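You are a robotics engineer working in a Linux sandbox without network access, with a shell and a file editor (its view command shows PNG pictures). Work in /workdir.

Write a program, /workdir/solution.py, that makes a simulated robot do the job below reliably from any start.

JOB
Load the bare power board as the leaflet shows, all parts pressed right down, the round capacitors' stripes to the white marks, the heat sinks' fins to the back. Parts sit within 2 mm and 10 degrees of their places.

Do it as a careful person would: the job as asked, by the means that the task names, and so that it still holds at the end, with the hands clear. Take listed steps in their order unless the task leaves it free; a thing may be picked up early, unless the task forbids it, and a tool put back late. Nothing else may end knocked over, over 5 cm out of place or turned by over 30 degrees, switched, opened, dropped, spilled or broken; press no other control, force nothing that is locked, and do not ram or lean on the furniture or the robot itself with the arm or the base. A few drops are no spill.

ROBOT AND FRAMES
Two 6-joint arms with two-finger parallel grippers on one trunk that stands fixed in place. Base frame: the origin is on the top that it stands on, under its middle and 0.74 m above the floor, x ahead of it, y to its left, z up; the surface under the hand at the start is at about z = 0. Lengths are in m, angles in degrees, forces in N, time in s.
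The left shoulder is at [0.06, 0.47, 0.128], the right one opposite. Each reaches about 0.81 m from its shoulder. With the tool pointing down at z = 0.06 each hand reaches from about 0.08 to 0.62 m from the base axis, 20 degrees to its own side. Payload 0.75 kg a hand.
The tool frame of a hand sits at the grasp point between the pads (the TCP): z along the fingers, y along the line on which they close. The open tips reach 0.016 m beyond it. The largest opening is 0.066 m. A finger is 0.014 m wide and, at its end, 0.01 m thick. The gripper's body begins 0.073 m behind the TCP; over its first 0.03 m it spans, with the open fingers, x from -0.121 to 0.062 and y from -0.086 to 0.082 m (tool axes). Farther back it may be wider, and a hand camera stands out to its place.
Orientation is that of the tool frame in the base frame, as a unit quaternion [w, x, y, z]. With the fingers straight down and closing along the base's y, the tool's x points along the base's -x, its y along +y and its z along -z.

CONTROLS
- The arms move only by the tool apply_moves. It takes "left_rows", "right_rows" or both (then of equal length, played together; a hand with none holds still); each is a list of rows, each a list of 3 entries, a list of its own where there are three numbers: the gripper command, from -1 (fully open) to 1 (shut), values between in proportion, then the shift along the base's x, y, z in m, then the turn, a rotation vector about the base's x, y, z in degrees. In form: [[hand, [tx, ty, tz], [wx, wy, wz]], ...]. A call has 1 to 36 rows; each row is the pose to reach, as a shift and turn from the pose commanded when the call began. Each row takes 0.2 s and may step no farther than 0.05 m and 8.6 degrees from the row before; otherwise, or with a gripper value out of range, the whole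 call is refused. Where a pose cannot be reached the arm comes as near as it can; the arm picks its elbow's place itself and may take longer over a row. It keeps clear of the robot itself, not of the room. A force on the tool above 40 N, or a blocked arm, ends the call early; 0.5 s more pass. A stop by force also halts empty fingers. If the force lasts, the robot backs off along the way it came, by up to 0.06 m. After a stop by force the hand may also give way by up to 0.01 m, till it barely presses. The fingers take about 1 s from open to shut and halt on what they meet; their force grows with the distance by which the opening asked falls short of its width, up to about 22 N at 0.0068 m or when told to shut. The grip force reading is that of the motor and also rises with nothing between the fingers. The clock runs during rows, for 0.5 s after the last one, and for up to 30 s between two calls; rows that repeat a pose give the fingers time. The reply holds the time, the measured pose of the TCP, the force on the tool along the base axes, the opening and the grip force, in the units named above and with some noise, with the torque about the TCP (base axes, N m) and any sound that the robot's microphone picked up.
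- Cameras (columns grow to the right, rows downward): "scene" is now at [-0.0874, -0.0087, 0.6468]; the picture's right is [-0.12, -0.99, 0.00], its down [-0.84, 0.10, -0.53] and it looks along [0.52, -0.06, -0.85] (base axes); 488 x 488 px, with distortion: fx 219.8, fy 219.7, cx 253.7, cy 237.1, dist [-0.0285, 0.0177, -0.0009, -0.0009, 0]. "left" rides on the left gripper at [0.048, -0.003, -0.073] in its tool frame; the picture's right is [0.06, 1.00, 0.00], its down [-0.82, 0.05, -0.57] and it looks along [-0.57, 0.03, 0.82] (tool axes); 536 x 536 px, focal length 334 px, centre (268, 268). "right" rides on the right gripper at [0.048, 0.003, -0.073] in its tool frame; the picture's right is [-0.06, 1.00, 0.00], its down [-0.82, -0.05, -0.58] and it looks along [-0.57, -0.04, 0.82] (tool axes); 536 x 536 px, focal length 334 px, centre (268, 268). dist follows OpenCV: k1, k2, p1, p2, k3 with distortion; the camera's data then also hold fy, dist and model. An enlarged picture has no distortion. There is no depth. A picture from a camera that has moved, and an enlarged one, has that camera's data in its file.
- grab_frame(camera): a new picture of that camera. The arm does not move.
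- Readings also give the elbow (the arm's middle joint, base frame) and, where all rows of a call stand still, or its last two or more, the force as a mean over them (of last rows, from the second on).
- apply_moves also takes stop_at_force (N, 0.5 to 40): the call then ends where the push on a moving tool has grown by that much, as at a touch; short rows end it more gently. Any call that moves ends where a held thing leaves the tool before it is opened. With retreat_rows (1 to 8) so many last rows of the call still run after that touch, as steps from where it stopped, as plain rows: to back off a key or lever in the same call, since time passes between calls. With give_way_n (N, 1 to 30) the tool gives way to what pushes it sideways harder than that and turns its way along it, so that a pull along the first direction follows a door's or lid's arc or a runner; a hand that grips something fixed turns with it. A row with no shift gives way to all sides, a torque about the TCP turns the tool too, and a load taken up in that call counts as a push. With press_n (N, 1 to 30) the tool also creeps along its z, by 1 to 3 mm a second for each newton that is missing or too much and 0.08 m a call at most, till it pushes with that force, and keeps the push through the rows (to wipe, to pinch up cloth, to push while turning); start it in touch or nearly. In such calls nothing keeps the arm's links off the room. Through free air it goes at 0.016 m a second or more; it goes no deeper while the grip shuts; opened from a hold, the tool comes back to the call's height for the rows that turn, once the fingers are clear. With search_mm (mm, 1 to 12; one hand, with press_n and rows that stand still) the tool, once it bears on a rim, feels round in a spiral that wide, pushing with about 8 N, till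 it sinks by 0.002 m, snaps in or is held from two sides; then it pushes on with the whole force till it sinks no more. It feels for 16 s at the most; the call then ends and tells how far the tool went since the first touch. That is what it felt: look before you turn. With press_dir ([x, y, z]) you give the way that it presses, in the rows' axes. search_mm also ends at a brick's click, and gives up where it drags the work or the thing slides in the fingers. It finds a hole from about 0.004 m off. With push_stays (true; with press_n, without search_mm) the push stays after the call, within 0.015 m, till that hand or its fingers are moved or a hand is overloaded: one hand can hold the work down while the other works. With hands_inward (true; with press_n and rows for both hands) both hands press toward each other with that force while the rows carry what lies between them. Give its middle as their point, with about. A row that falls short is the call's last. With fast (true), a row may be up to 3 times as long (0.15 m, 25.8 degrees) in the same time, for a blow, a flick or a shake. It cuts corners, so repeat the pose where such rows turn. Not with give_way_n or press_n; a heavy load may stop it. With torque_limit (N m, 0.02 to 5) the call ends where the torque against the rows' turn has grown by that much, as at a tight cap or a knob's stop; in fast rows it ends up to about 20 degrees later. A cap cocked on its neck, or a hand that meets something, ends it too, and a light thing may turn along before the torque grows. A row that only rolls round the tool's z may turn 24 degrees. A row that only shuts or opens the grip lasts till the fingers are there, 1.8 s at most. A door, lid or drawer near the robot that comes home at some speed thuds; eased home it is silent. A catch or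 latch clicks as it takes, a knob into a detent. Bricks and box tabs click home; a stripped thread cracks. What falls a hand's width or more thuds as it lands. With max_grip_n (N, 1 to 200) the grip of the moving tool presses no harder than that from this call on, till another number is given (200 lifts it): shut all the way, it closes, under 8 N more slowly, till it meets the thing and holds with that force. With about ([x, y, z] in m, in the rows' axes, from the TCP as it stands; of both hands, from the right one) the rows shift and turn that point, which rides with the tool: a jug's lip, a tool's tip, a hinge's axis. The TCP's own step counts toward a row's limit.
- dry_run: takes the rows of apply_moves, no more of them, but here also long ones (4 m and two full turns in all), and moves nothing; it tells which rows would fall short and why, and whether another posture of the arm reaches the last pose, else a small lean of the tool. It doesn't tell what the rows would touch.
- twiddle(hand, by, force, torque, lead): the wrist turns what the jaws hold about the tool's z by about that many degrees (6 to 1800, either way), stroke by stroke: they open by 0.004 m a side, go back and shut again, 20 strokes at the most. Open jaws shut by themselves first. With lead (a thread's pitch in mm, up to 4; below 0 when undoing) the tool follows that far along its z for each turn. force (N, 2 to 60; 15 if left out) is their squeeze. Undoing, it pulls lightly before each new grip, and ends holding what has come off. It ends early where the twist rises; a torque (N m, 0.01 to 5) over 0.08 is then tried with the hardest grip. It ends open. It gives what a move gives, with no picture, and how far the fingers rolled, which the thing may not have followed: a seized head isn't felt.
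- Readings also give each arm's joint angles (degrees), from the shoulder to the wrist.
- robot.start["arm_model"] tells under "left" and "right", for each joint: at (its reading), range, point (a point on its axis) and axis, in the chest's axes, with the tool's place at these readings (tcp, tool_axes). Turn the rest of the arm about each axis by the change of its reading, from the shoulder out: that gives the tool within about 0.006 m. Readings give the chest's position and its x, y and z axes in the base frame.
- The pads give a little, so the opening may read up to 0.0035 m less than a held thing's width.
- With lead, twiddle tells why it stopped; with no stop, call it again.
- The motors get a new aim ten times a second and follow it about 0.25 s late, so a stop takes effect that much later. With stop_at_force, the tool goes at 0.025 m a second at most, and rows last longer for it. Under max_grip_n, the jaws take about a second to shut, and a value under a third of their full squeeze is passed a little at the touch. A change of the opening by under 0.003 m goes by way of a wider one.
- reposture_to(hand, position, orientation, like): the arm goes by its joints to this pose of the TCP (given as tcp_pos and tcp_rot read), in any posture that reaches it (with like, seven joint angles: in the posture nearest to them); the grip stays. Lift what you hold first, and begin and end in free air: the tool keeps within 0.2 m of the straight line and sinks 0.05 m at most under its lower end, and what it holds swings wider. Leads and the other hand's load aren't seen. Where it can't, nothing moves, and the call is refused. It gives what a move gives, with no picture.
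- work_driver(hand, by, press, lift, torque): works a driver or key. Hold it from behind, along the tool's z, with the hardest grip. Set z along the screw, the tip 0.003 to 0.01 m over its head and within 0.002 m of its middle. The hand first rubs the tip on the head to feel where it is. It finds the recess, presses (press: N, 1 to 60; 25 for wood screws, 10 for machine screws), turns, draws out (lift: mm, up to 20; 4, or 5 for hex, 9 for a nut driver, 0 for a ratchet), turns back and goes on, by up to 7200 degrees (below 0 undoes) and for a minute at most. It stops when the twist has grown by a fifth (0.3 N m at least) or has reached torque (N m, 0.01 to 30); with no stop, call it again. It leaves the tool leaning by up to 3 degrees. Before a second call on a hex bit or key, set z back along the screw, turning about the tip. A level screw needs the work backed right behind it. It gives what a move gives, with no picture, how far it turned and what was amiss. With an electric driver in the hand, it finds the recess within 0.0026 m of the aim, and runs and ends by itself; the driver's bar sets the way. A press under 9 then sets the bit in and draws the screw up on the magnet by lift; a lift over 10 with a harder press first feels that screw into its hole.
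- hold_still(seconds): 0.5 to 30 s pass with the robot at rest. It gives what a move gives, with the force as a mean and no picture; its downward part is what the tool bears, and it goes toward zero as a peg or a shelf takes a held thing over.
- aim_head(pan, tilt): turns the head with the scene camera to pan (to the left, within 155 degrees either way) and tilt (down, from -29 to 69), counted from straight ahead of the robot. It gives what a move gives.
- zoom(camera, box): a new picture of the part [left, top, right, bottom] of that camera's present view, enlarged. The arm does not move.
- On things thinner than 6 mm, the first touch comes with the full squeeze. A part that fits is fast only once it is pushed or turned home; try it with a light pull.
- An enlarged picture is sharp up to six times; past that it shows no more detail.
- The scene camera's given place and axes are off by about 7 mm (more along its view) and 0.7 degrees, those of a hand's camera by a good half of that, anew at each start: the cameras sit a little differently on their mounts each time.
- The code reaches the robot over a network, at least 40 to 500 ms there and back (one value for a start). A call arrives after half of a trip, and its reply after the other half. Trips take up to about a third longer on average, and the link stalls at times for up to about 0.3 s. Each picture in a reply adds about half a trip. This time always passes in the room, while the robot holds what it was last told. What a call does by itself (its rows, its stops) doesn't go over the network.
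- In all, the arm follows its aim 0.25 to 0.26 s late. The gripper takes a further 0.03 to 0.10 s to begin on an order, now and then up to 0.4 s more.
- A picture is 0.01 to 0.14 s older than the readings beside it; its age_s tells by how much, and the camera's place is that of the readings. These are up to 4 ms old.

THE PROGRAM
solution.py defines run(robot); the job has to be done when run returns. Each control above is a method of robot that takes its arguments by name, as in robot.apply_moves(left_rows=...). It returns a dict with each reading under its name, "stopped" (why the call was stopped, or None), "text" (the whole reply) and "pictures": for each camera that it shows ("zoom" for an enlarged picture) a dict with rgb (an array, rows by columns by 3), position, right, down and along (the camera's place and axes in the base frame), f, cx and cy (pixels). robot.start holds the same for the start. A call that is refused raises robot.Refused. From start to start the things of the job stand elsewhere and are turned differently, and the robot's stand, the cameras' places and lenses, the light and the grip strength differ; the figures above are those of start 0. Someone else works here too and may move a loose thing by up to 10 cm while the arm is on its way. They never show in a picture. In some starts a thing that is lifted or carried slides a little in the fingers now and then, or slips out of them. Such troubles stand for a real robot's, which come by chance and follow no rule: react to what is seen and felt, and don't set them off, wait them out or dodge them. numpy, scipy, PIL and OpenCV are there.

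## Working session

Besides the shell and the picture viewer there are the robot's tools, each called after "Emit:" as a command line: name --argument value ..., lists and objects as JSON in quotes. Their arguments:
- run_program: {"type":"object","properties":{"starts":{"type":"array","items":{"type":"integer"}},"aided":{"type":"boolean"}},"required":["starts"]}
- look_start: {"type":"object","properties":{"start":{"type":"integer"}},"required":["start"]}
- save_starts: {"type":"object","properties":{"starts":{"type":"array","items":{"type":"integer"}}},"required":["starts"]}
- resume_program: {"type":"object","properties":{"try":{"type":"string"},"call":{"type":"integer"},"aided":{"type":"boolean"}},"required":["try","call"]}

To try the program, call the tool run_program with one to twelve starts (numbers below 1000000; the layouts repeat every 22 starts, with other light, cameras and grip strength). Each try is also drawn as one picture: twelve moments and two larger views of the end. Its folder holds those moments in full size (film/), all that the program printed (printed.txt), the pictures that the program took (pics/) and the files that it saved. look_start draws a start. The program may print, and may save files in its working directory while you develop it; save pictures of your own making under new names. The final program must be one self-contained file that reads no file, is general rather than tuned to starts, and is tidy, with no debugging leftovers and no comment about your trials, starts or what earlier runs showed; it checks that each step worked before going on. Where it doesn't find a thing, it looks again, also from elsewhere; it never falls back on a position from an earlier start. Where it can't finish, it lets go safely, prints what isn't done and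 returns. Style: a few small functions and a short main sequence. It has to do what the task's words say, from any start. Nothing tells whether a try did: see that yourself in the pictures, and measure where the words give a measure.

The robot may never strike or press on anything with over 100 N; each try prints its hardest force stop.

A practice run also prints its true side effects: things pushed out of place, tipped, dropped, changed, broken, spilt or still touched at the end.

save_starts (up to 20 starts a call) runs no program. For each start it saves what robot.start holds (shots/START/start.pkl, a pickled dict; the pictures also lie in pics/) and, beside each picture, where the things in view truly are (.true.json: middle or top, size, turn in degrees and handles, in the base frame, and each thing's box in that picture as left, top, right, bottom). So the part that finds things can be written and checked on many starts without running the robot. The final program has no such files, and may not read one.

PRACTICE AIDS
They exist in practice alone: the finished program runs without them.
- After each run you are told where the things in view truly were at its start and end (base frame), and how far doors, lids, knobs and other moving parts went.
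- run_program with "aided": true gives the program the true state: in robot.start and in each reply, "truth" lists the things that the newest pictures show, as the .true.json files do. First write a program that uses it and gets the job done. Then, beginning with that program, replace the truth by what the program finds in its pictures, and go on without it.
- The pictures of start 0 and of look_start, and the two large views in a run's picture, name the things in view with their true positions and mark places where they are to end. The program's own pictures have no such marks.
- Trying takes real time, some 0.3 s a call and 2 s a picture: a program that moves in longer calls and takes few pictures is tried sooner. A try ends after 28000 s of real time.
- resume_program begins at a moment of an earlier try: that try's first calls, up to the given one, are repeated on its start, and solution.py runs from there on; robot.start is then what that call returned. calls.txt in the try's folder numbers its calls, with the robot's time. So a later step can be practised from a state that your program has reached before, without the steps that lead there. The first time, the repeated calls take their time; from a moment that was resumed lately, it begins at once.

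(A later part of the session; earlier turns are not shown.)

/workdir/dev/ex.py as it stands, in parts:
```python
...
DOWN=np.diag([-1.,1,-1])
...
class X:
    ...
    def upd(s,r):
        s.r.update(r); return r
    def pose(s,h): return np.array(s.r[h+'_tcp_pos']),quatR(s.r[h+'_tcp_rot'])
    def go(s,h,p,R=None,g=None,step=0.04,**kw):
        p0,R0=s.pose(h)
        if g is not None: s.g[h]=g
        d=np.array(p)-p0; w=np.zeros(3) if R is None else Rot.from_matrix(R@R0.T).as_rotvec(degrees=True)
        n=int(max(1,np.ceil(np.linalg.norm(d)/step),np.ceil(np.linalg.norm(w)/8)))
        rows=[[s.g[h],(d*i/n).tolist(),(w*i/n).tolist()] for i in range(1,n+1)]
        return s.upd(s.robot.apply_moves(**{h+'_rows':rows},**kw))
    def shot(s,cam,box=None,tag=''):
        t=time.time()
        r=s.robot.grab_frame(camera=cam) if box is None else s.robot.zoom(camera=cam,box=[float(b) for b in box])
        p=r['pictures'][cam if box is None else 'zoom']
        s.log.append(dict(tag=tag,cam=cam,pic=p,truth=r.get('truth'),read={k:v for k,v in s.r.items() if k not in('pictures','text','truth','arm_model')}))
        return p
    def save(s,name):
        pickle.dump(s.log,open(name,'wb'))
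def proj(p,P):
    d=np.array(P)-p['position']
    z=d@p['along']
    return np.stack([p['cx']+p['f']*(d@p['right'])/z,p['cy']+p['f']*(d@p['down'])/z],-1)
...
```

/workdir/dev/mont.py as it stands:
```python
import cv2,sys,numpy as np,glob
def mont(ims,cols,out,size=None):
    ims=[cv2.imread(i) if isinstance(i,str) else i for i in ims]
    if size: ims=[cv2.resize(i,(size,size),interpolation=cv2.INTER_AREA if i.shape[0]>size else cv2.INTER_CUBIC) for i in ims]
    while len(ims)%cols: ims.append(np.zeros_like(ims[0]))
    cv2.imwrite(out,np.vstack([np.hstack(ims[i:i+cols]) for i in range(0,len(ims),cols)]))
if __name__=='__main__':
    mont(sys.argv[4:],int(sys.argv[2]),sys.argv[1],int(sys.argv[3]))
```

Emit:
run_program --starts '[1,2,5,9]' --aided true

```text
start 1: the program ran to its end; ended at 42 s after 41 calls; force stops 0; side effects: none; picture: runs/006_start1/film.png
truly, at the start (base frame, m): bare power board middle [0.35, 0.015, 0.026], turned -90.0 degrees; main transformer middle [0.418, 0.492, 0.017], turned 109.0 degrees; standby transformer middle [0.136, -0.15, 0.012], turned 32.0 degrees; output capacitor middle [0.35, -0.2, 0.025], turned -90.0 degrees; output capacitor middle [0.346, -0.467, 0.008], turned 158.0 degrees; output capacitor middle [0.35, 0.315, 0.025], turned -90.0 degrees; line choke middle [0.541, 0.398, 0.009], turned -95.0 degrees; mains capacitor middle [0.497, -0.253, 0.013], turned -163.0 degrees; mains capacitor middle [0.206, -0.234, 0.013], turned 135.0 degrees; relay middle [0.153, -0.028, 0.011], turned -135.0 degrees; bridge rectifier middle [0.492, 0.138, 0.01], turned -50.0 degrees; mains header middle [0.167, 0.253, 0.008], turned 29.0 degrees; output header middle [0.242, -0.451, 0.005],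 turned 103.0 degrees; heat sink middle [0.54, 0.343, 0.008], turned -35.0 degrees; heat sink middle [0.168, -0.367, 0.012], turned -60.0 degrees; reservoir capacitor middle [0.255, 0.23, 0.03], turned -90.0 degrees
truly, at the end (base frame, m): bare power board middle [0.35, 0.015, 0.026], turned -90.0 degrees; main transformer middle [0.418, 0.492, 0.017], turned 109.0 degrees; standby transformer middle [0.136, -0.15, 0.012], turned 32.0 degrees; output capacitor middle [0.35, -0.2, 0.025], turned -90.0 degrees; output capacitor middle [0.346, -0.467, 0.008], turned 158.0 degrees; output capacitor middle [0.35, 0.315, 0.025], turned -90.0 degrees; line choke middle [0.541, 0.398, 0.009], turned -95.0 degrees; ring choke middle [0.48, -0.417, 0.017], turned -132.0 degrees; mains capacitor middle [0.496, -0.254, 0.013], turned -170.0 degrees; mains capacitor middle [0.206, -0.234, 0.013], turned 135.0 degrees; relay middle [0.153, -0.028, 0.011], turned -135.0 degrees; bridge rectifier middle [0.492, 0.138, 0.01], turned -50.0 degrees; mains header middle [0.167, 0.253, 0.008], turned 29.0 degrees; output header middle [0.242, -0.451, 0.005], turned 103.0 degrees; heat sink middle [0.54, 0.343, 0.008], turned -35.0 degrees; heat sink middle [0.168, -0.367, 0.012], turned -60.0 degrees
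t 1797849715.4088311 48.75029253959656 18

start 2: the program ran to its end; ended at 65 s after 89 calls; force stops 0; side effects: none; picture: runs/006_start2/film.png
truly, at the start (base frame, m): bare power board middle [0.35, 0.015, 0.026], turned -90.0 degrees; main transformer middle [0.37, 0.48, 0.021], turned -74.0 degrees; standby transformer middle [0.547, -0.36, 0.012], turned -9.0 degrees; output capacitor middle [0.35, -0.2, 0.025], turned -90.0 degrees; output capacitor middle [0.392, -0.432, 0.015], turned -71.0 degrees; output capacitor middle [0.35, 0.315, 0.025], turned -90.0 degrees; line choke middle [0.348, 0.177, 0.016], turned -172.0 degrees; ring choke middle [0.263, -0.46, 0.007], turned -78.0 degrees; mains capacitor middle [0.445, -0.2, 0.022], turned -90.0 degrees; mains capacitor middle [0.153, -0.217, 0.006], turned 74.0 degrees; relay middle [0.419, -0.423, 0.015], turned -110.0 degrees; bridge rectifier middle [0.499, 0.221, 0.01], turned -173.0 degrees; mains header middle [0.48, 0.159, 0.012], turned -29.0 degrees; output header middle [0.528, -0.254, 0.005], turned -167.0 degrees; heat sink middle [0.521, 0.317, 0.013], turned -144.0 degrees; heat sink middle [0.239, -0.324, 0.032], turned 18.0 degrees
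truly, at the end (base frame, m): bare power board middle [0.35, 0.015, 0.026], turned -90.0 degrees; main transformer middle [0.37, 0.48, 0.021], turned -74.0 degrees; standby transformer middle [0.547, -0.36, 0.012], turned -9.0 degrees; output capacitor middle [0.35, -0.2, 0.025], turned -90.0 degrees; output capacitor middle [0.392, -0.432, 0.015], turned -127.0 degrees; output capacitor middle [0.35, 0.315, 0.025], turned -90.0 degrees; line choke middle [0.348, 0.177, 0.016], turned -172.0 degrees; ring choke middle [0.263, -0.46, 0.007], turned -78.0 degrees; mains capacitor middle [0.445, -0.2, 0.022], turned -90.0 degrees; mains capacitor middle [0.153, -0.217, 0.006], turned 74.0 degrees; relay middle [0.419, -0.423, 0.015], turned -110.0 degrees; bridge rectifier middle [0.499, 0.221, 0.01], turned -173.0 degrees; mains header middle [0.481, 0.159, 0.012], turned -29.0 degrees; output header middle [0.528, -0.254, 0.005], turned -167.0 degrees; heat sink middle [0.521, 0.317, 0.013], turned -145.0 degrees; heat sink middle [0.24, -0.311, 0.032], turned 17.0 degrees
t 1797849713.9875128 119.8445975780487 42

start 5: the program ran to its end; ended at 35 s after 43 calls; force stops 0; side effects: none; picture: runs/006_start5/film.png
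truly, at the start (base frame, m): bare power board middle [0.358, 0.022, 0.026], turned 99.0 degrees; main transformer middle [0.157, 0.294, 0.017], turned -75.0 degrees; standby transformer middle [0.319, -0.47, 0.012], turned 64.0 degrees; output capacitor middle [0.375, -0.142, 0.015], turned -177.0 degrees; output capacitor middle [0.411, -0.452, 0.015], turned 85.0 degrees; output capacitor middle [0.35, 0.315, 0.025], turned -90.0 degrees; line choke middle [0.171, 0.337, 0.013], turned -173.0 degrees; ring choke middle [0.167, 0.038, 0.007], turned -168.0 degrees; mains capacitor middle [0.539, -0.244, 0.006], turned 108.0 degrees; mains capacitor middle [0.204, -0.219, 0.013], turned 70.0 degrees; relay middle [0.506, -0.178, 0.018], turned -90.0 degrees; output header middle [0.206, -0.277, 0.012], turned -10.0 degrees; heat sink middle [0.199, -0.364, 0.015], turned 89.0 degrees; reservoir capacitor middle [0.161, 0.184, 0.012], turned -119.0 degrees; reservoir capacitor middle [0.196, 0.435, 0.019], turned -90.0 degrees; ceramic fuse middle [0.259, -0.196, 0.018], turned -167.0 degrees
truly, at the end (base frame, m): bare power board middle [0.358, 0.022, 0.026], turned 99.0 degrees; main transformer middle [0.157, 0.294, 0.017], turned -75.0 degrees; standby transformer middle [0.319, -0.47, 0.012], turned 64.0 degrees; output capacitor middle [0.375, -0.142, 0.015], turned -177.0 degrees; output capacitor middle [0.411, -0.452, 0.015], turned 85.0 degrees; output capacitor middle [0.35, 0.315, 0.025], turned -90.0 degrees; line choke middle [0.171, 0.337, 0.013], turned -173.0 degrees; ring choke middle [0.167, 0.038, 0.007], turned -168.0 degrees; mains capacitor middle [0.539, -0.244, 0.006], turned 108.0 degrees; mains capacitor middle [0.204, -0.219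, 0.013], turned 70.0 degrees; relay middle [0.506, -0.178, 0.018], turned -90.0 degrees; bridge rectifier middle [0.504, 0.346, 0.01], turned 143.0 degrees; mains header middle [0.39, 0.456, 0.012], turned 66.0 degrees; output header middle [0.206, -0.277, 0.012], turned -10.0 degrees; heat sink middle [0.447, 0.315, 0.028], turned -90.0 degrees; heat sink middle [0.199, -0.364, 0.015], turned 89.0 degrees
t 1797849709.396867 44.38261842727661 19

start 9: the program ran to its end; ended at 45 s after 39 calls; force stops 0; side effects: none; picture: runs/006_start9/film.png
truly, at the start (base frame, m): bare power board middle [0.403, 0.023, 0.026], turned -88.0 degrees; main transformer middle [0.537, 0.334, 0.02], turned 172.0 degrees; standby transformer middle [0.148, -0.32, 0.012], turned -144.0 degrees; output capacitor middle [0.35, -0.2, 0.025], turned -90.0 degrees; output capacitor middle [0.36, -0.425, 0.015], turned -62.0 degrees; output capacitor middle [0.35, 0.315, 0.025], turned -90.0 degrees; line choke middle [0.168, 0.098, 0.009], turned -65.0 degrees; ring choke middle [0.162, -0.238, 0.007], turned 90.0 degrees; mains capacitor middle [0.472, -0.173, 0.022], turned -51.0 degrees; mains capacitor middle [0.161, -0.184, 0.006], turned 74.0 degrees; relay middle [0.273, -0.016, 0.018], turned 118.0 degrees; bridge rectifier middle [0.189, 0.308, 0.01], turned -110.0 degrees; mains header middle [0.492, 0.446, 0.012], turned -15.0 degrees; output header middle [0.487, -0.273, 0.017], turned 173.0 degrees; heat sink middle [0.516, 0.277, 0.013], turned 99.0 degrees; heat sink middle [0.271, -0.462, 0.008], turned -6.0 degrees
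truly, at the end (base frame, m): bare power board middle [0.403, 0.023, 0.026], turned -88.0 degrees; main transformer middle [0.537, 0.334, 0.02], turned 172.0 degrees; standby transformer middle [0.148, -0.32, 0.012], turned -144.0 degrees; output capacitor middle [0.35, -0.2, 0.025], turned -90.0 degrees; output capacitor middle [0.36, -0.425, 0.015], turned -62.0 degrees; output capacitor middle [0.35, 0.315, 0.025], turned -90.0 degrees; line choke middle [0.168, 0.098, 0.009], turned -65.0 degrees; ring choke middle [0.162, -0.238, 0.007], turned 90.0 degrees; mains capacitor middle [0.472, -0.173, 0.022], turned -51.0 degrees; mains capacitor middle [0.161, -0.184, 0.006], turned 74.0 degrees; relay middle [0.273, -0.016, 0.018], turned 118.0 degrees; bridge rectifier middle [0.189, 0.308, 0.01], turned -110.0 degrees; mains header middle [0.492, 0.446, 0.012], turned -15.0 degrees; output header middle [0.487, -0.273, 0.017], turned 173.0 degrees; heat sink middle [0.516, 0.277, 0.013], turned 99.0 degrees; heat sink middle [0.271, -0.462, 0.008], turned -6.0 degrees
t 1797849708.521034 46.72619080543518 17
```

```bash
cd /workdir; cat > /tmp/m.py <<'E'
import pickle,sys,cv2,numpy as np
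sys.path.insert(0,'dev'); from mont import mont
G={}
for s in (1,2,5,9):
    L=pickle.load(open(f'runs/006_start{s}/log.pkl','rb')); seen=[]
    for i,e in enumerate(L):
        if e['tag'].startswith('zoom'):
            k=e['key']
            if any(n==k['name'] and np.linalg.norm(np.array(c)-k['centre'])<0.02 for n,c in seen): continue
            seen.append((k['name'],k['centre']))
            im=e['pic']['rgb'][...,::-1].copy()
            cv2.putText(im,f"{s}/{i} {k['name']} t{k['tilt']}",(5,25),0,0.8,(0,0,255),2)
            G.setdefault(k['name'],[]).append(im)
print({k:len(v) for k,v in G.items()})
A=[i for k in sorted(G) for i in G[k]]
for j in range(0,len(A),24): mont(A[j:j+24],6,f'/tmp/p{j//24}.png',320)
E
python3 /tmp/m.py
```

```text
{'output capacitor': 12, 'reservoir capacitor': 5, 'mains header': 4, 'main transformer': 4, 'line choke': 4, 'heat sink': 8, 'bridge rectifier': 4, 'output header': 4, 'mains capacitor': 8, 'standby transformer': 4, 'relay': 4, 'ring choke': 4, 'ceramic fuse': 1}
```

View /tmp/p0.png

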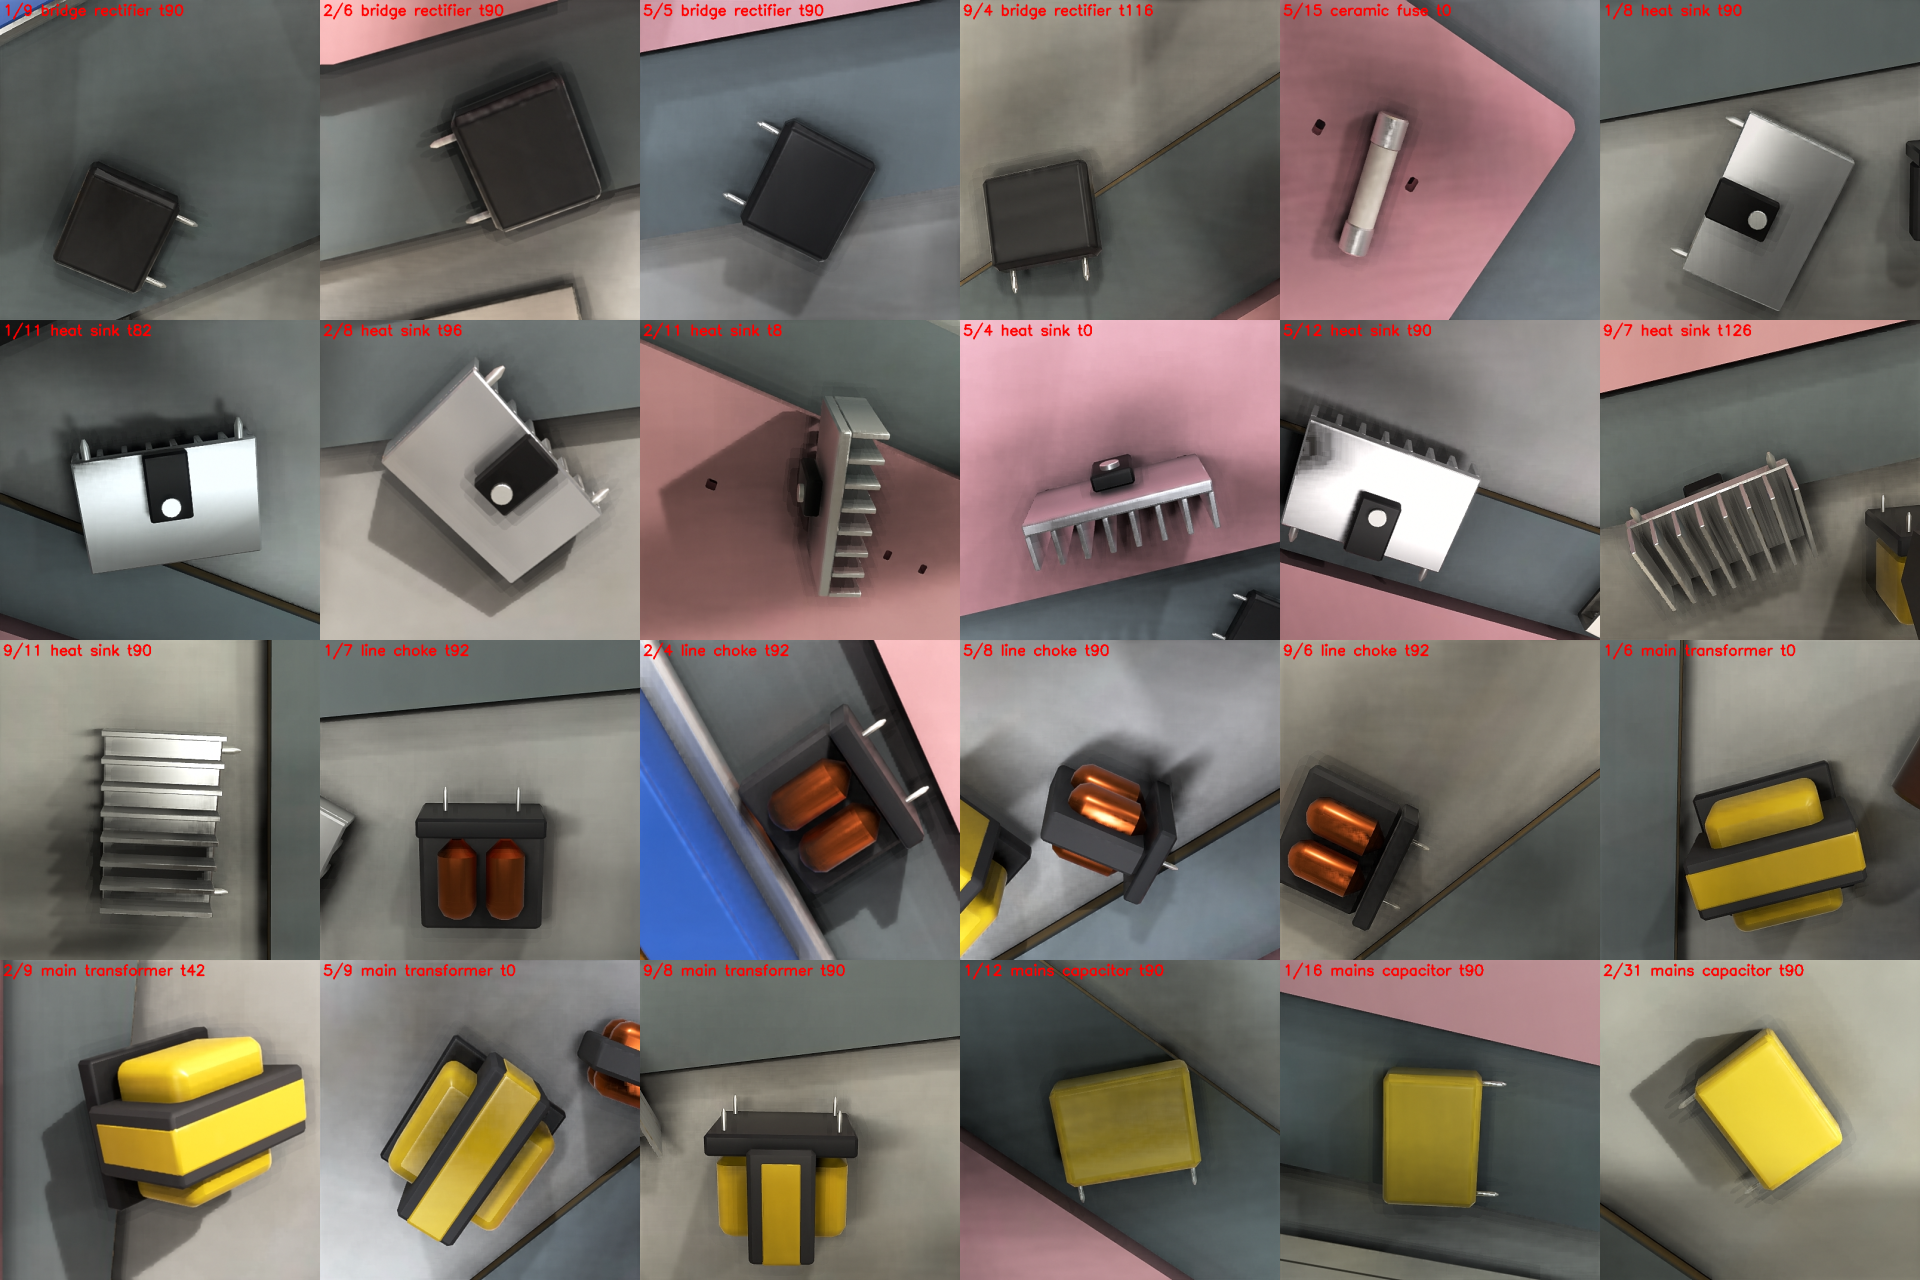

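View /tmp/p1.png

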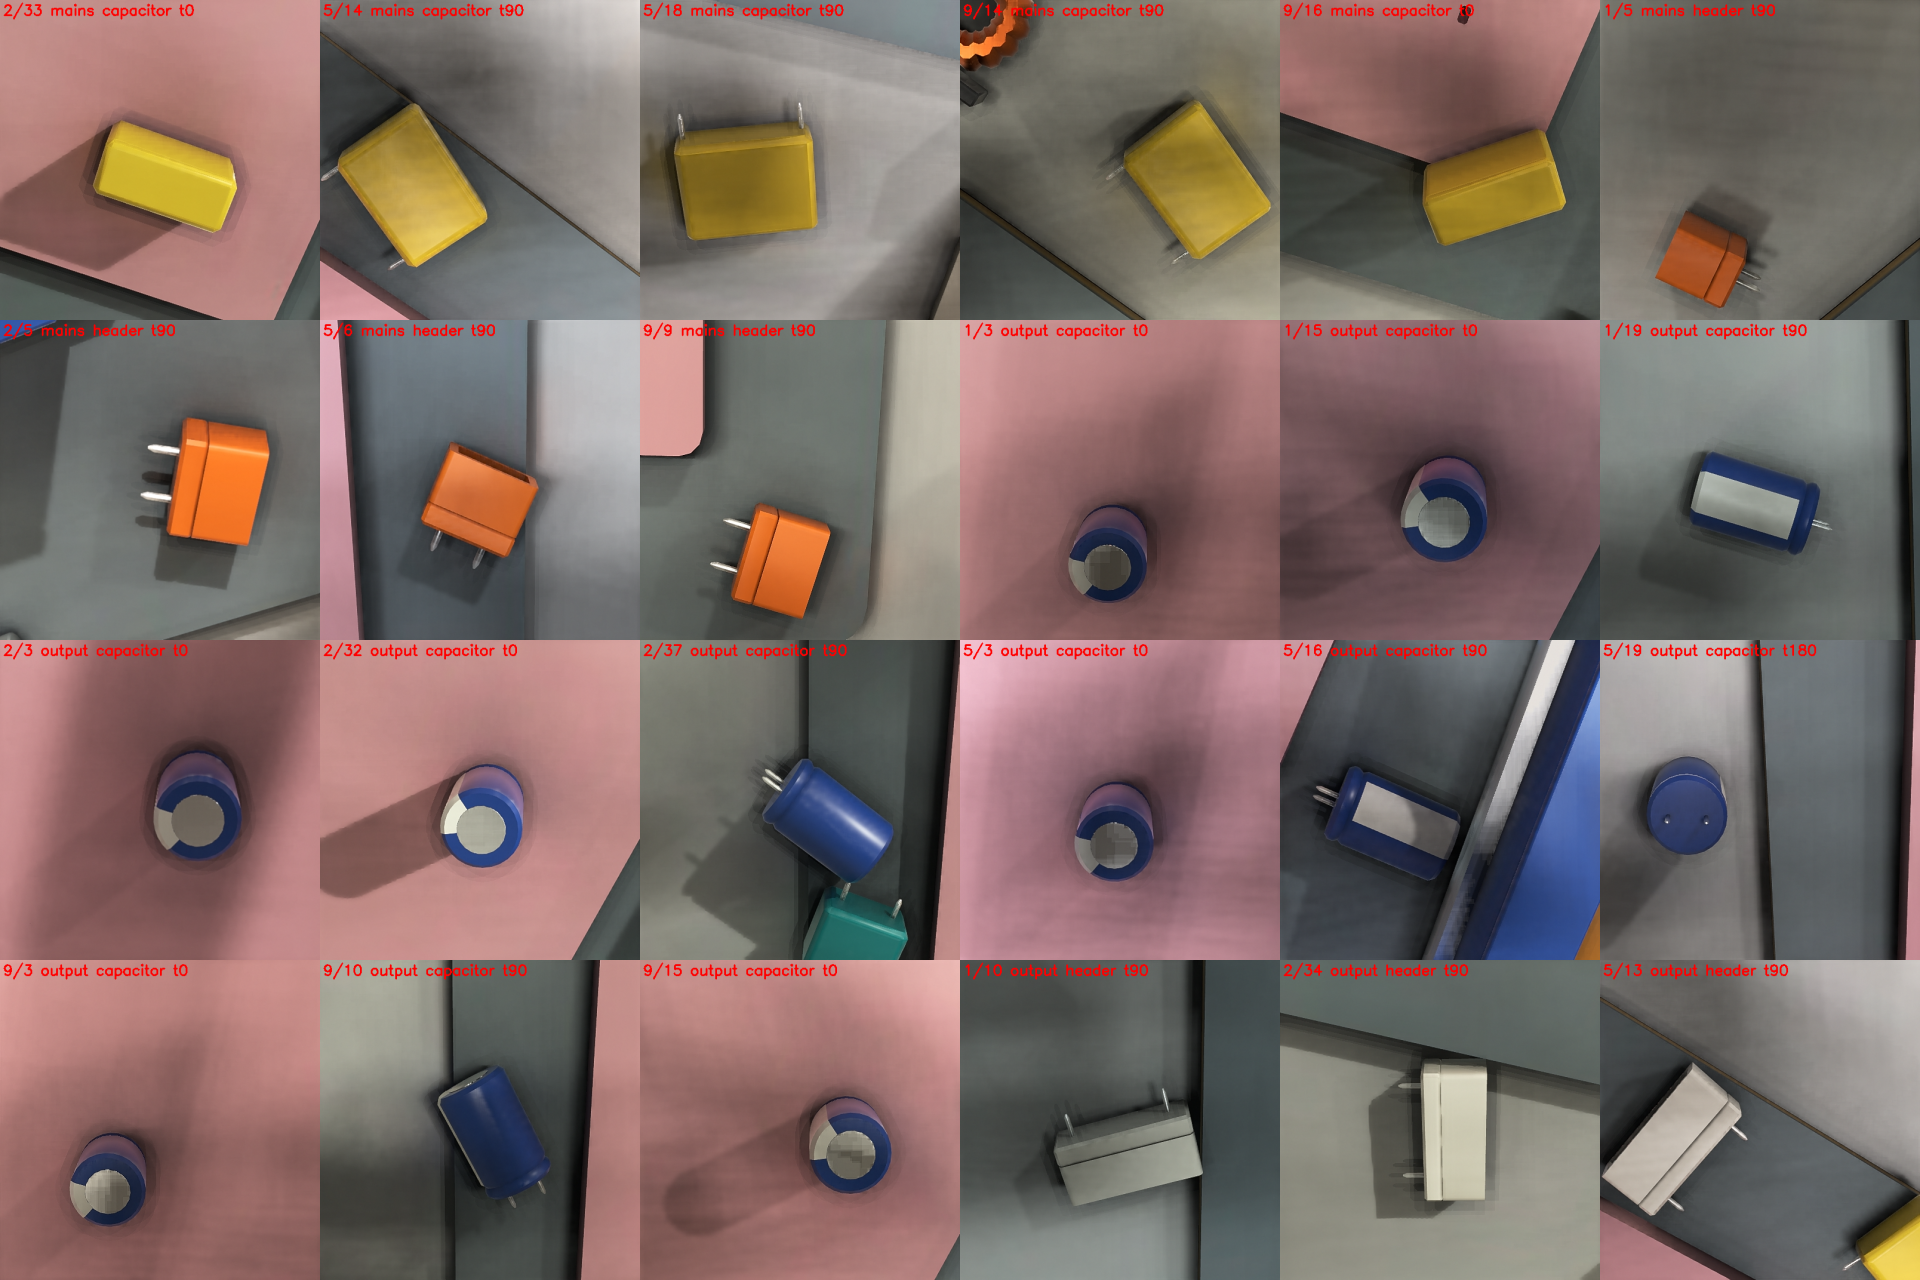

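View /tmp/p2.png

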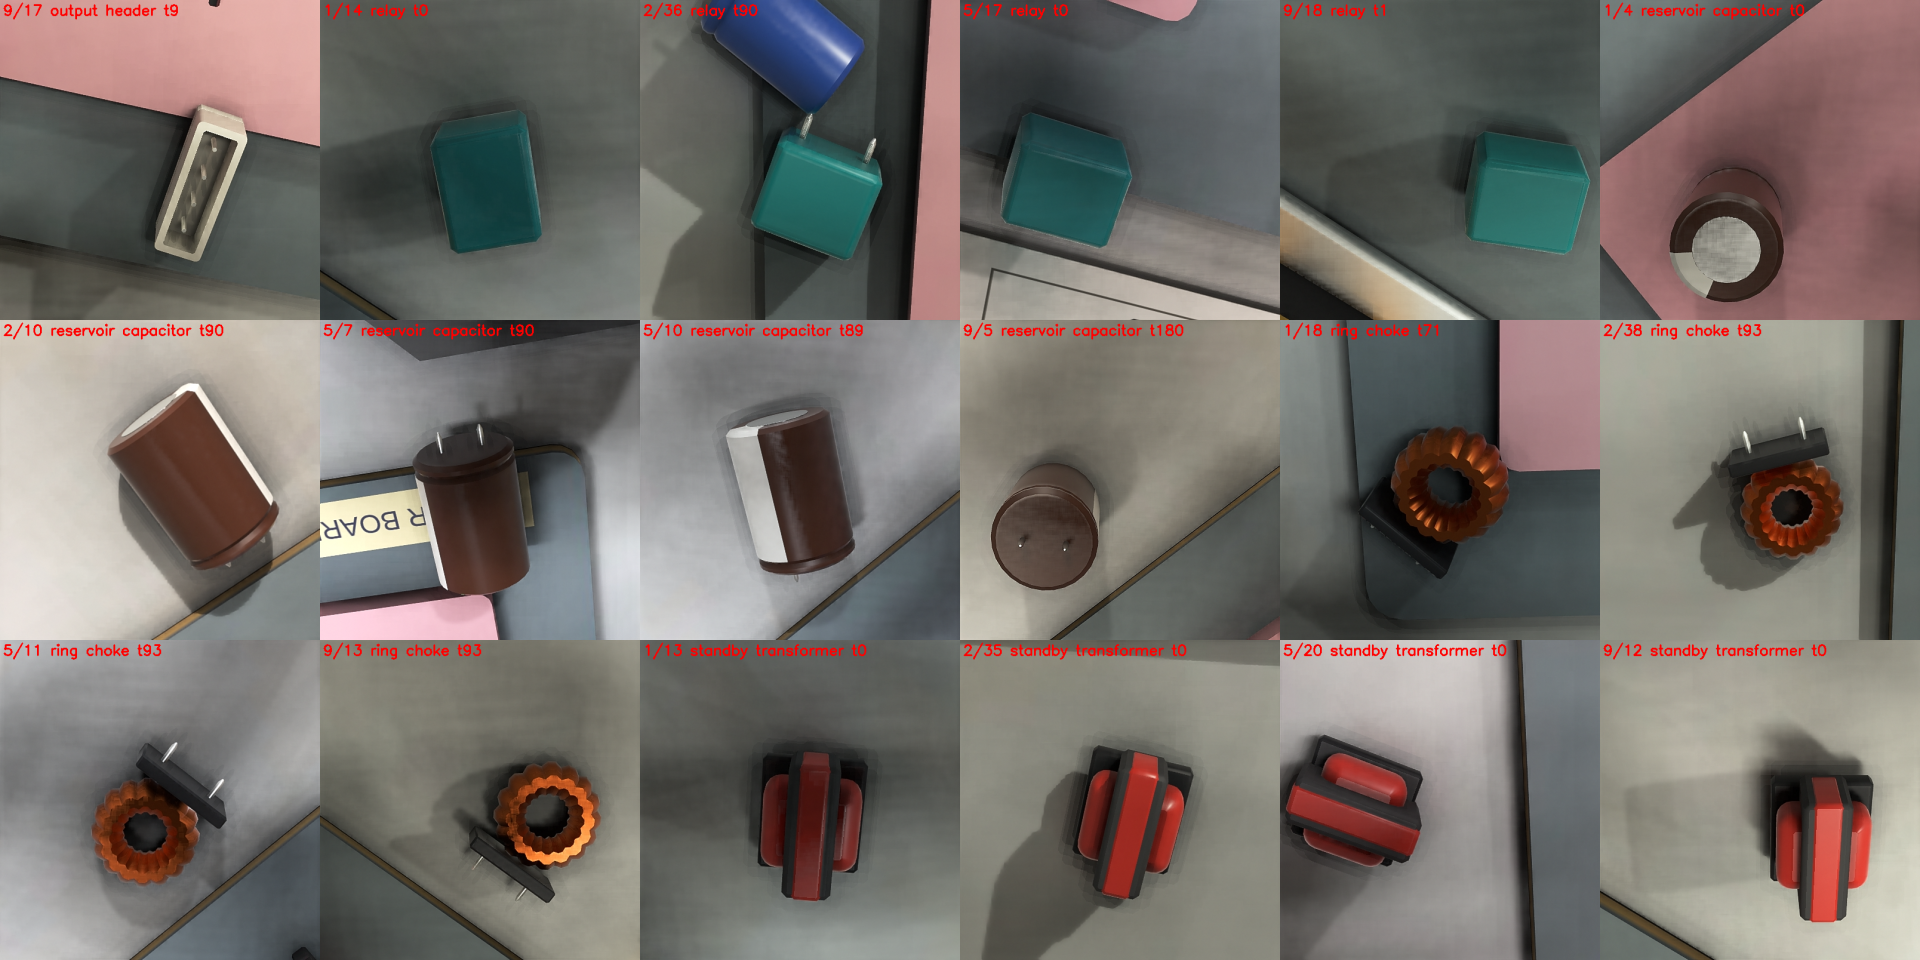

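```bash
cd /workdir; cat > solution.py <<'E'
import sys; sys.path.insert(0,'/workdir/dev')
from ex import *
def run(robot):
    x=X(robot)
    c=robot.start['pictures']['scene']; C=c['position']
    P=np.array([0.30,-0.25,0.22])
    v=(P+[0,0,0.05]-C); v/=np.linalg.norm(v)
    z=np.array([0,0,-1.]); z-=v*(z@v); z/=np.linalg.norm(z)
    P=np.array([0.12,-0.2,0.2])
    for name in('y','x','-x'):
        v=(P+[0,0,0.05]-C); v/=np.linalg.norm(v)
        z=np.array([0,0,-1.]); z-=v*(z@v); z/=np.linalg.norm(z)
        P=np.array([0.36,-0.55,0.16])
        v=(P+[0,0,0.05]-C); v/=np.linalg.norm(v)
        z=np.array([0,0,-1.]); z-=v*(z@v); z/=np.linalg.norm(z)
        if name=='y': R=np.stack([np.cross(v,z),v,z],1)
        elif name=='x': R=np.stack([-v,np.cross(z,-v),z],1)
        else: R=np.stack([np.cross(-v,z),-v,z],1)
        x.go('right',P,R,g=0); x.go('right',P,R)
        u=proj(c,P-0.08*z); s=c['f']*0.15/np.linalg.norm(P-C)
        u=np.clip(u,s,488-s)
        x.shot('scene',[u[0]-s,u[1]-s,u[0]+s,u[1]+s],tag=name)
        u=np.clip(proj(c,P-0.02*z),41,447); s=41
        x.shot('scene',[u[0]-s,u[1]-s,u[0]+s,u[1]+s],tag=name)
    P=np.array([0.35,-0.15,0.12])
    x.go('right',P,DOWN,g=-1); x.go('right',P,DOWN)
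    for g in(-1,-0.3,0.4,1):
        x.go('right',P,DOWN,g=g); x.go('right',P,DOWN)
        x.shot('right',tag='g'); print(g,x.r['right_gripper_width'])
    x.shot('right',[200,130,340,270],tag='g')
    x.go('right',P,DOWN,g=-1)
    def step(d,pre=[]):
        p0,R0=x.pose('right')
        x.upd(robot.apply_moves(right_rows=[[-1,(np.array(d)+e).tolist(),[0,0,0]] for e in pre]+[[-1,list(d),[0,0,0]]]))
        p,R=x.pose('right')
        print(np.array(d)*1e3,np.round((p-p0)*1e3,1),np.round(Rot.from_matrix(R@R0.T).as_rotvec(degrees=True),1),x.r['right_contact_force'],x.r['time'])
    for ax in range(3):
        for sg in (1,1,1,-1,-1,-1,-1,-1,1,1):
            d=[0,0,0]; d[ax]=sg*0.002; step(d)
    x.save('log.pkl')
E
```

```text
(no output)
```

Emit:
run_program --starts '[6]'

```text
start 6: the program ran to its end; ended at 51 s after 58 calls; force stops 0; side effects: none; picture: runs/007_start6/film.png
truly, at the start (base frame, m): bare power board middle [0.35, -0.185, 0.026], turned -90.0 degrees; main transformer middle [0.152, 0.103, 0.016], turned -102.0 degrees; standby transformer middle [0.489, -0.285, 0.019], turned 157.0 degrees; output capacitor middle [0.231, -0.352, 0.015], turned 30.0 degrees; output capacitor middle [0.35, -0.57, 0.025], turned -90.0 degrees; output capacitor middle [0.35, 0.115, 0.025], turned -90.0 degrees; line choke middle [0.547, 0.257, 0.013], turned -2.0 degrees; mains capacitor middle [0.454, -0.343, 0.015], turned -2.0 degrees; mains capacitor middle [0.208, -0.451, 0.013], turned 32.0 degrees; relay middle [0.477, -0.168, 0.018], turned 123.0 degrees; bridge rectifier middle [0.5, -0.104, 0.01], turned 115.0 degrees; mains header middle [0.402, 0.29, 0.005], turned -133.0 degrees; output header middle [0.306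, -0.621, 0.012], turned -39.0 degrees; heat sink middle [0.447, 0.115, 0.028], turned -90.0 degrees; heat sink middle [0.195, -0.591, 0.015], turned -16.0 degrees; reservoir capacitor middle [0.153, 0.017, 0.012], turned 0.0 degrees
truly, at the end (base frame, m): bare power board middle [0.35, -0.185, 0.026], turned -90.0 degrees; main transformer middle [0.152, 0.103, 0.016], turned -102.0 degrees; standby transformer middle [0.489, -0.285, 0.019], turned 157.0 degrees; output capacitor middle [0.35, -0.57, 0.025], turned -90.0 degrees; output capacitor middle [0.35, 0.115, 0.025], turned -90.0 degrees; line choke middle [0.547, 0.257, 0.013], turned -2.0 degrees; mains capacitor middle [0.454, -0.343, 0.015], turned -2.0 degrees; mains capacitor middle [0.208, -0.451, 0.013], turned 32.0 degrees; relay middle [0.477, -0.168, 0.018], turned 123.0 degrees; bridge rectifier middle [0.5, -0.104, 0.01], turned 115.0 degrees; mains header middle [0.402, 0.29, 0.005], turned -133.0 degrees; output header middle [0.306, -0.621, 0.012], turned -39.0 degrees; heat sink middle [0.447, 0.115, 0.028], turned -90.0 degrees; heat sink middle [0.195, -0.591, 0.015], turned -16.0 degrees; reservoir capacitor middle [0.153, 0.017, 0.012], turned 0.0 degrees; reservoir capacitor middle [0.152, 0.173, 0.012], turned 92.0 degrees
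-1 0.0658
-0.3 0.0431
0.4 0.0199
1 0.0001
[2. 0. 0.] [ 0.   0.  -0.3] [-0.  -0.   0.1] [-4.7, -4.4, -0.1] 27.2
[2. 0. 0.] [ 1.2  1.6 -0.3] [0. 0. 0.] [-5.9, -6.2, -2.1] 28.0
[2. 0. 0.] [ 2.2 -0.2  0.5] [0. 0. 0.] [-6.0, -6.1, -2.0] 28.8
[-2.  0.  0.] [ 0.1  0.1 -0.4] [-0.  -0.   0.1] [-2.7, -1.6, -0.2] 29.6
[-2.  0.  0.] [0. 0. 0.] [ 0.   0.  -0.1] [0.1, -0.9, 0.2] 30.4
[-2.  0.  0.] [-1.3  1.1 -0.1] [0. 0. 0.] [3.0, 3.1, 1.9] 31.2
[-2.  0.  0.] [-2.6 -0.7 -2.5] [-0.5  0.3  0. ] [5.8, 5.0, 1.7] 32.1
[-2.  0.  0.] [-2.5  0.2 -2.3] [-0.1  0.2  0. ] [6.1, 6.6, 1.0] 32.9
[2. 0. 0.] [-0.1  0.   0. ] [0. 0. 0.] [0.5, 2.0, -0.5] 33.7
[2. 0. 0.] [ 1.1 -0.1  0.6] [ 0.1 -0.1  0.1] [-3.5, -3.3, -2.1] 34.5
[0. 2. 0.] [0.6 0.7 1.2] [ 0.1 -0.1 -0. ] [-5.0, -4.8, -3.2] 35.3
[0. 2. 0.] [1.4 1.3 2.9] [ 0.2 -0.2 -0. ] [-5.9, -5.8, -1.4] 36.2
[0. 2. 0.] [0.2 1.6 0.6] [ 0.1 -0.1 -0.1] [-5.8, -6.9, -2.6] 37.0
[ 0. -2.  0.] [0.  0.1 0.1] [0. 0. 0.] [-0.1, -0.2, 1.1] 37.8
[ 0. -2.  0.] [ 0.  -0.1 -0.1] [0. 0. 0.] [2.1, 3.4, 2.5] 38.7
[ 0. -2.  0.] [-0.7 -2.  -2.5] [-0.2  0.2  0.1] [4.5, 4.9, 2.4] 39.5
[ 0. -2.  0.] [-0.3 -2.  -2.3] [-0.3  0.2  0. ] [6.2, 6.8, 1.9] 40.3
[ 0. -2.  0.] [ 0.4 -2.4 -1.8] [-0.2  0.1 -0.1] [6.8, 6.6, 0.6] 41.1
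[0. 2. 0.] [-0.1 -0.1  0.1] [0. 0. 0.] [1.3, 2.1, -1.4] 42.2
[0. 2. 0.] [0.1 0.1 0.2] [ 0.1  0.  -0. ] [-0.6, -1.5, -3.5] 43.0
[0. 0. 2.] [ 0.  -0.4  0.3] [-0.1  0.1  0. ] [-1.3, -1.8, -3.5] 43.8
[0. 0. 2.] [0.3 0.9 2.8] [ 0.1 -0.1 -0. ] [-1.2, -1.6, -4.3] 44.6
[0. 0. 2.] [-0.4  0.3  0.8] [-0.1  0.1  0. ] [-1.9, -1.8, -3.7] 45.4
[ 0.  0. -2.] [-0.3  0.5  0.3] [ 0.  -0.1  0. ] [0.3, -0.4, -1.5] 46.2
[ 0.  0. -2.] [0.4 0.9 0.3] [ 0.2 -0.1 -0. ] [1.1, 2.4, -0.4] 47.0
[ 0.  0. -2.] [ 0.3  0.7 -0.2] [ 0.2 -0.1 -0. ] [-0.3, -0.6, 0.9] 47.9
[ 0.  0. -2.] [0.8 1.1 0.2] [ 0.2 -0.2 -0. ] [1.7, 2.1, 1.2] 48.7
[ 0.  0. -2.] [ 0.4  0.3 -0.9] [ 0.2 -0.2 -0. ] [1.5, 3.1, 2.5] 49.5
[0. 0. 2.] [ 0.   0.  -0.1] [0. 0. 0.] [0.9, 0.1, -0.3] 50.3
[0. 0. 2.] [-0.7 -0.5  0.1] [-0.2  0.2  0. ] [2.8, 2.9, -0.7] 51.1
```

```bash
cd /workdir; python3 dev/mont.py /tmp/a.png 4 488 $(ls runs/007_start6/pics/*.png | grep -v 000_)
```

```text
(no output)
```

View /tmp/a.png

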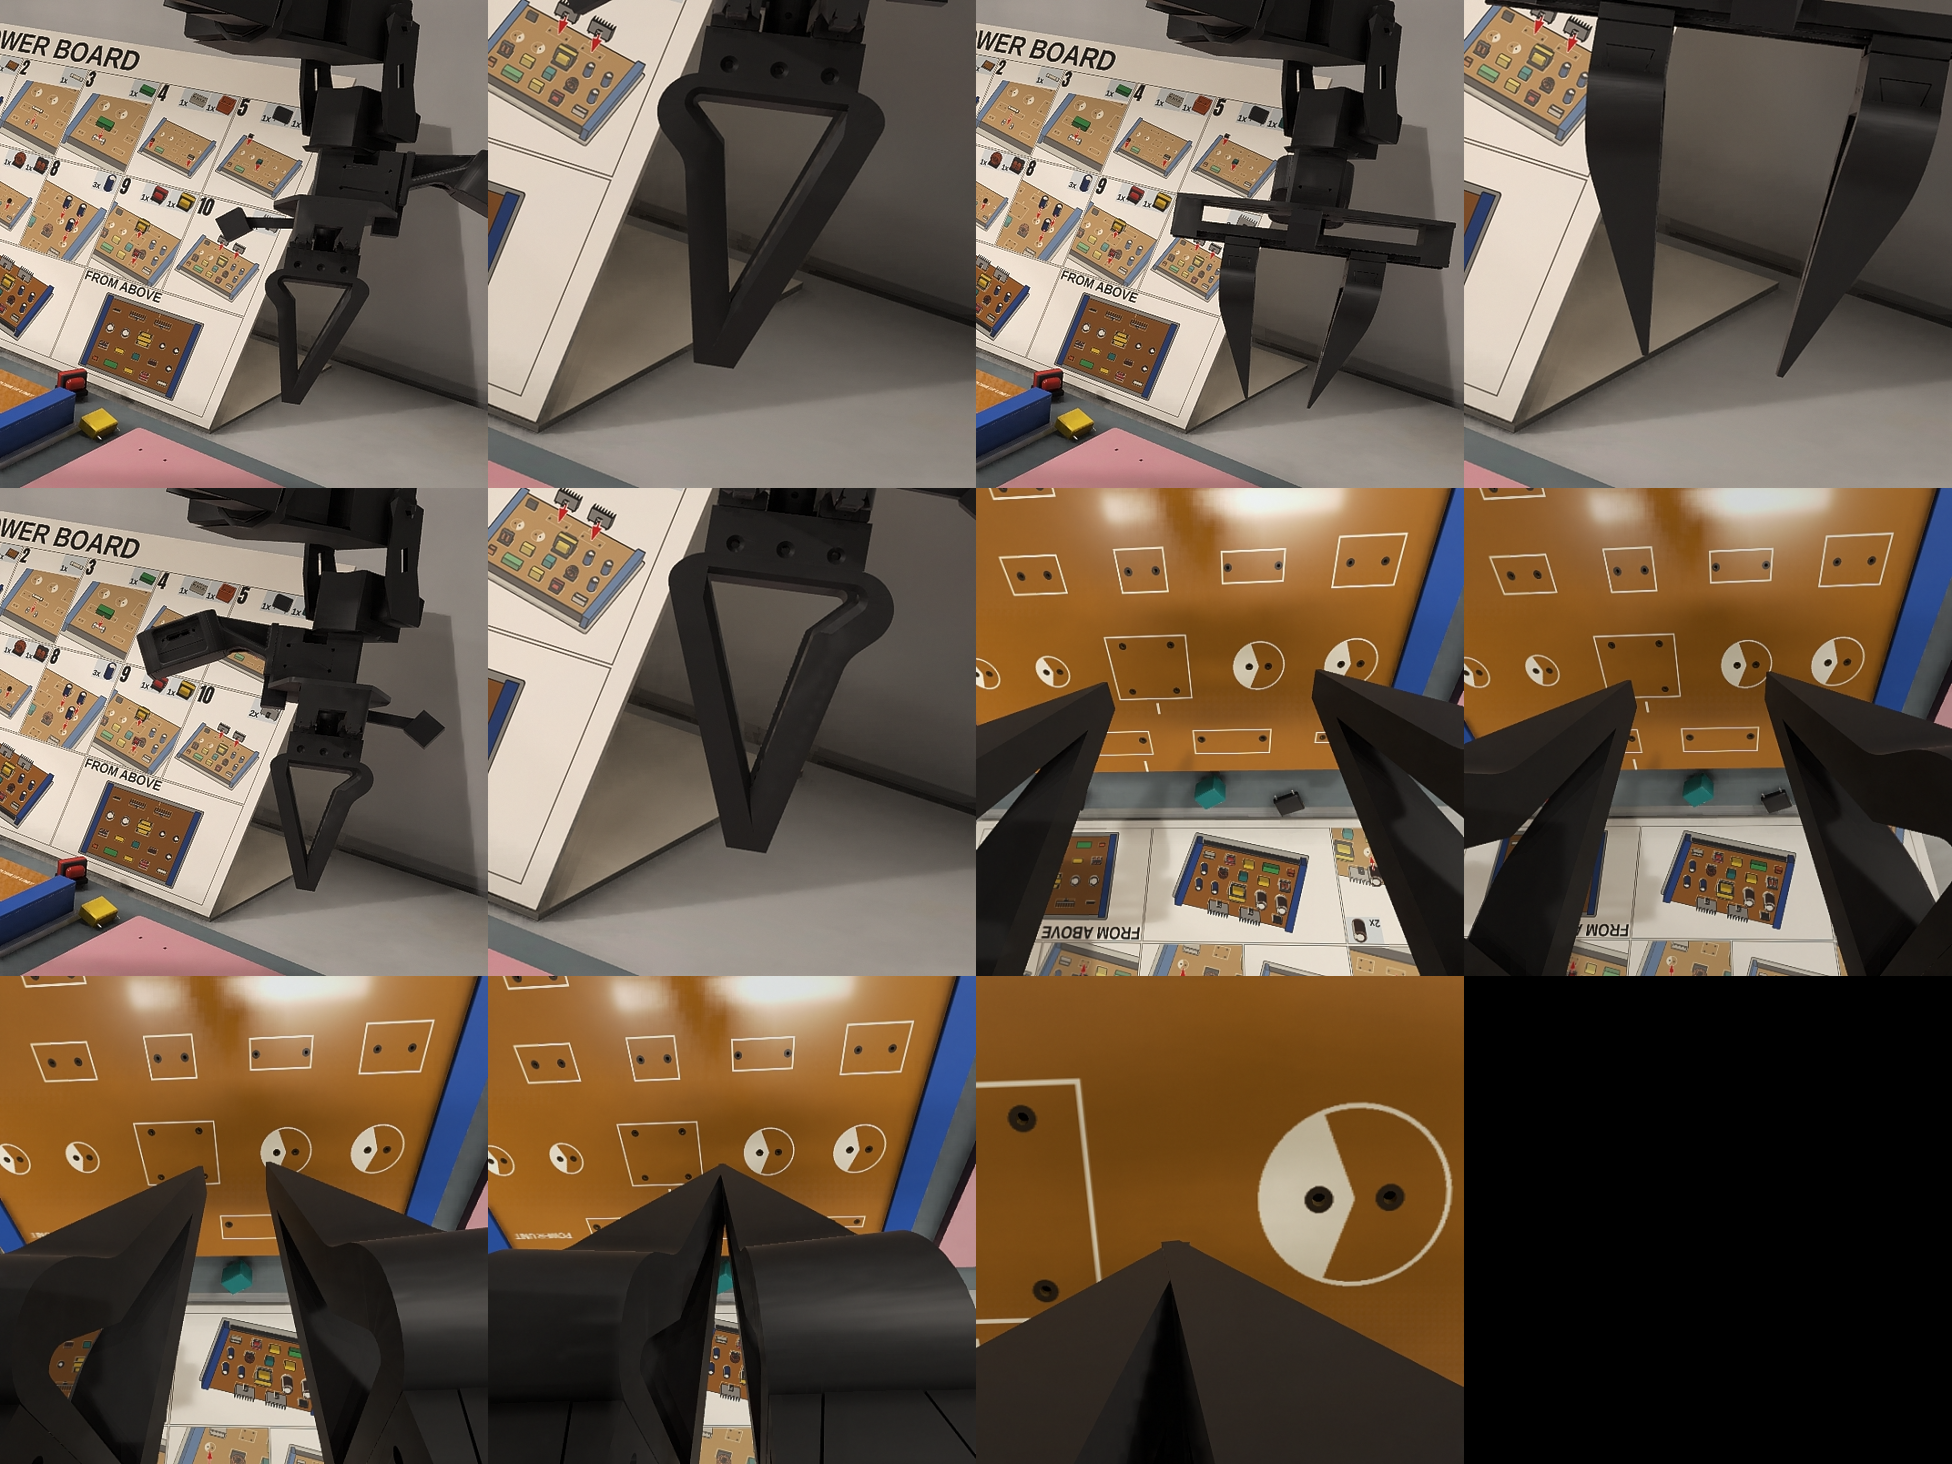

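```bash
cd /workdir
cat > /tmp/b.py <<'E'
import pickle,sys,cv2,numpy as np
sys.path.insert(0,'dev'); from ex import *; from mont import mont
L=pickle.load(open('runs/004_start0/log.pkl','rb'))
u,v=np.meshgrid(np.arange(-160,160,0.4),np.arange(110,-110,-0.4))
P=np.stack([0.35+v/1e3,-0.085-u/1e3,0*u+0.04],-1)
out=[]
for i in (0,4,5,3):
    p=L[i]['pic']; q=proj(p,P).astype(np.float32)
    im=cv2.remap(p['rgb'][...,::-1].copy(),q[...,0],q[...,1],cv2.INTER_CUBIC)
    out.append(im)
mont(out,2,'/tmp/a.png')
E
python3 /tmp/b.py
```

```text
(no output)
```

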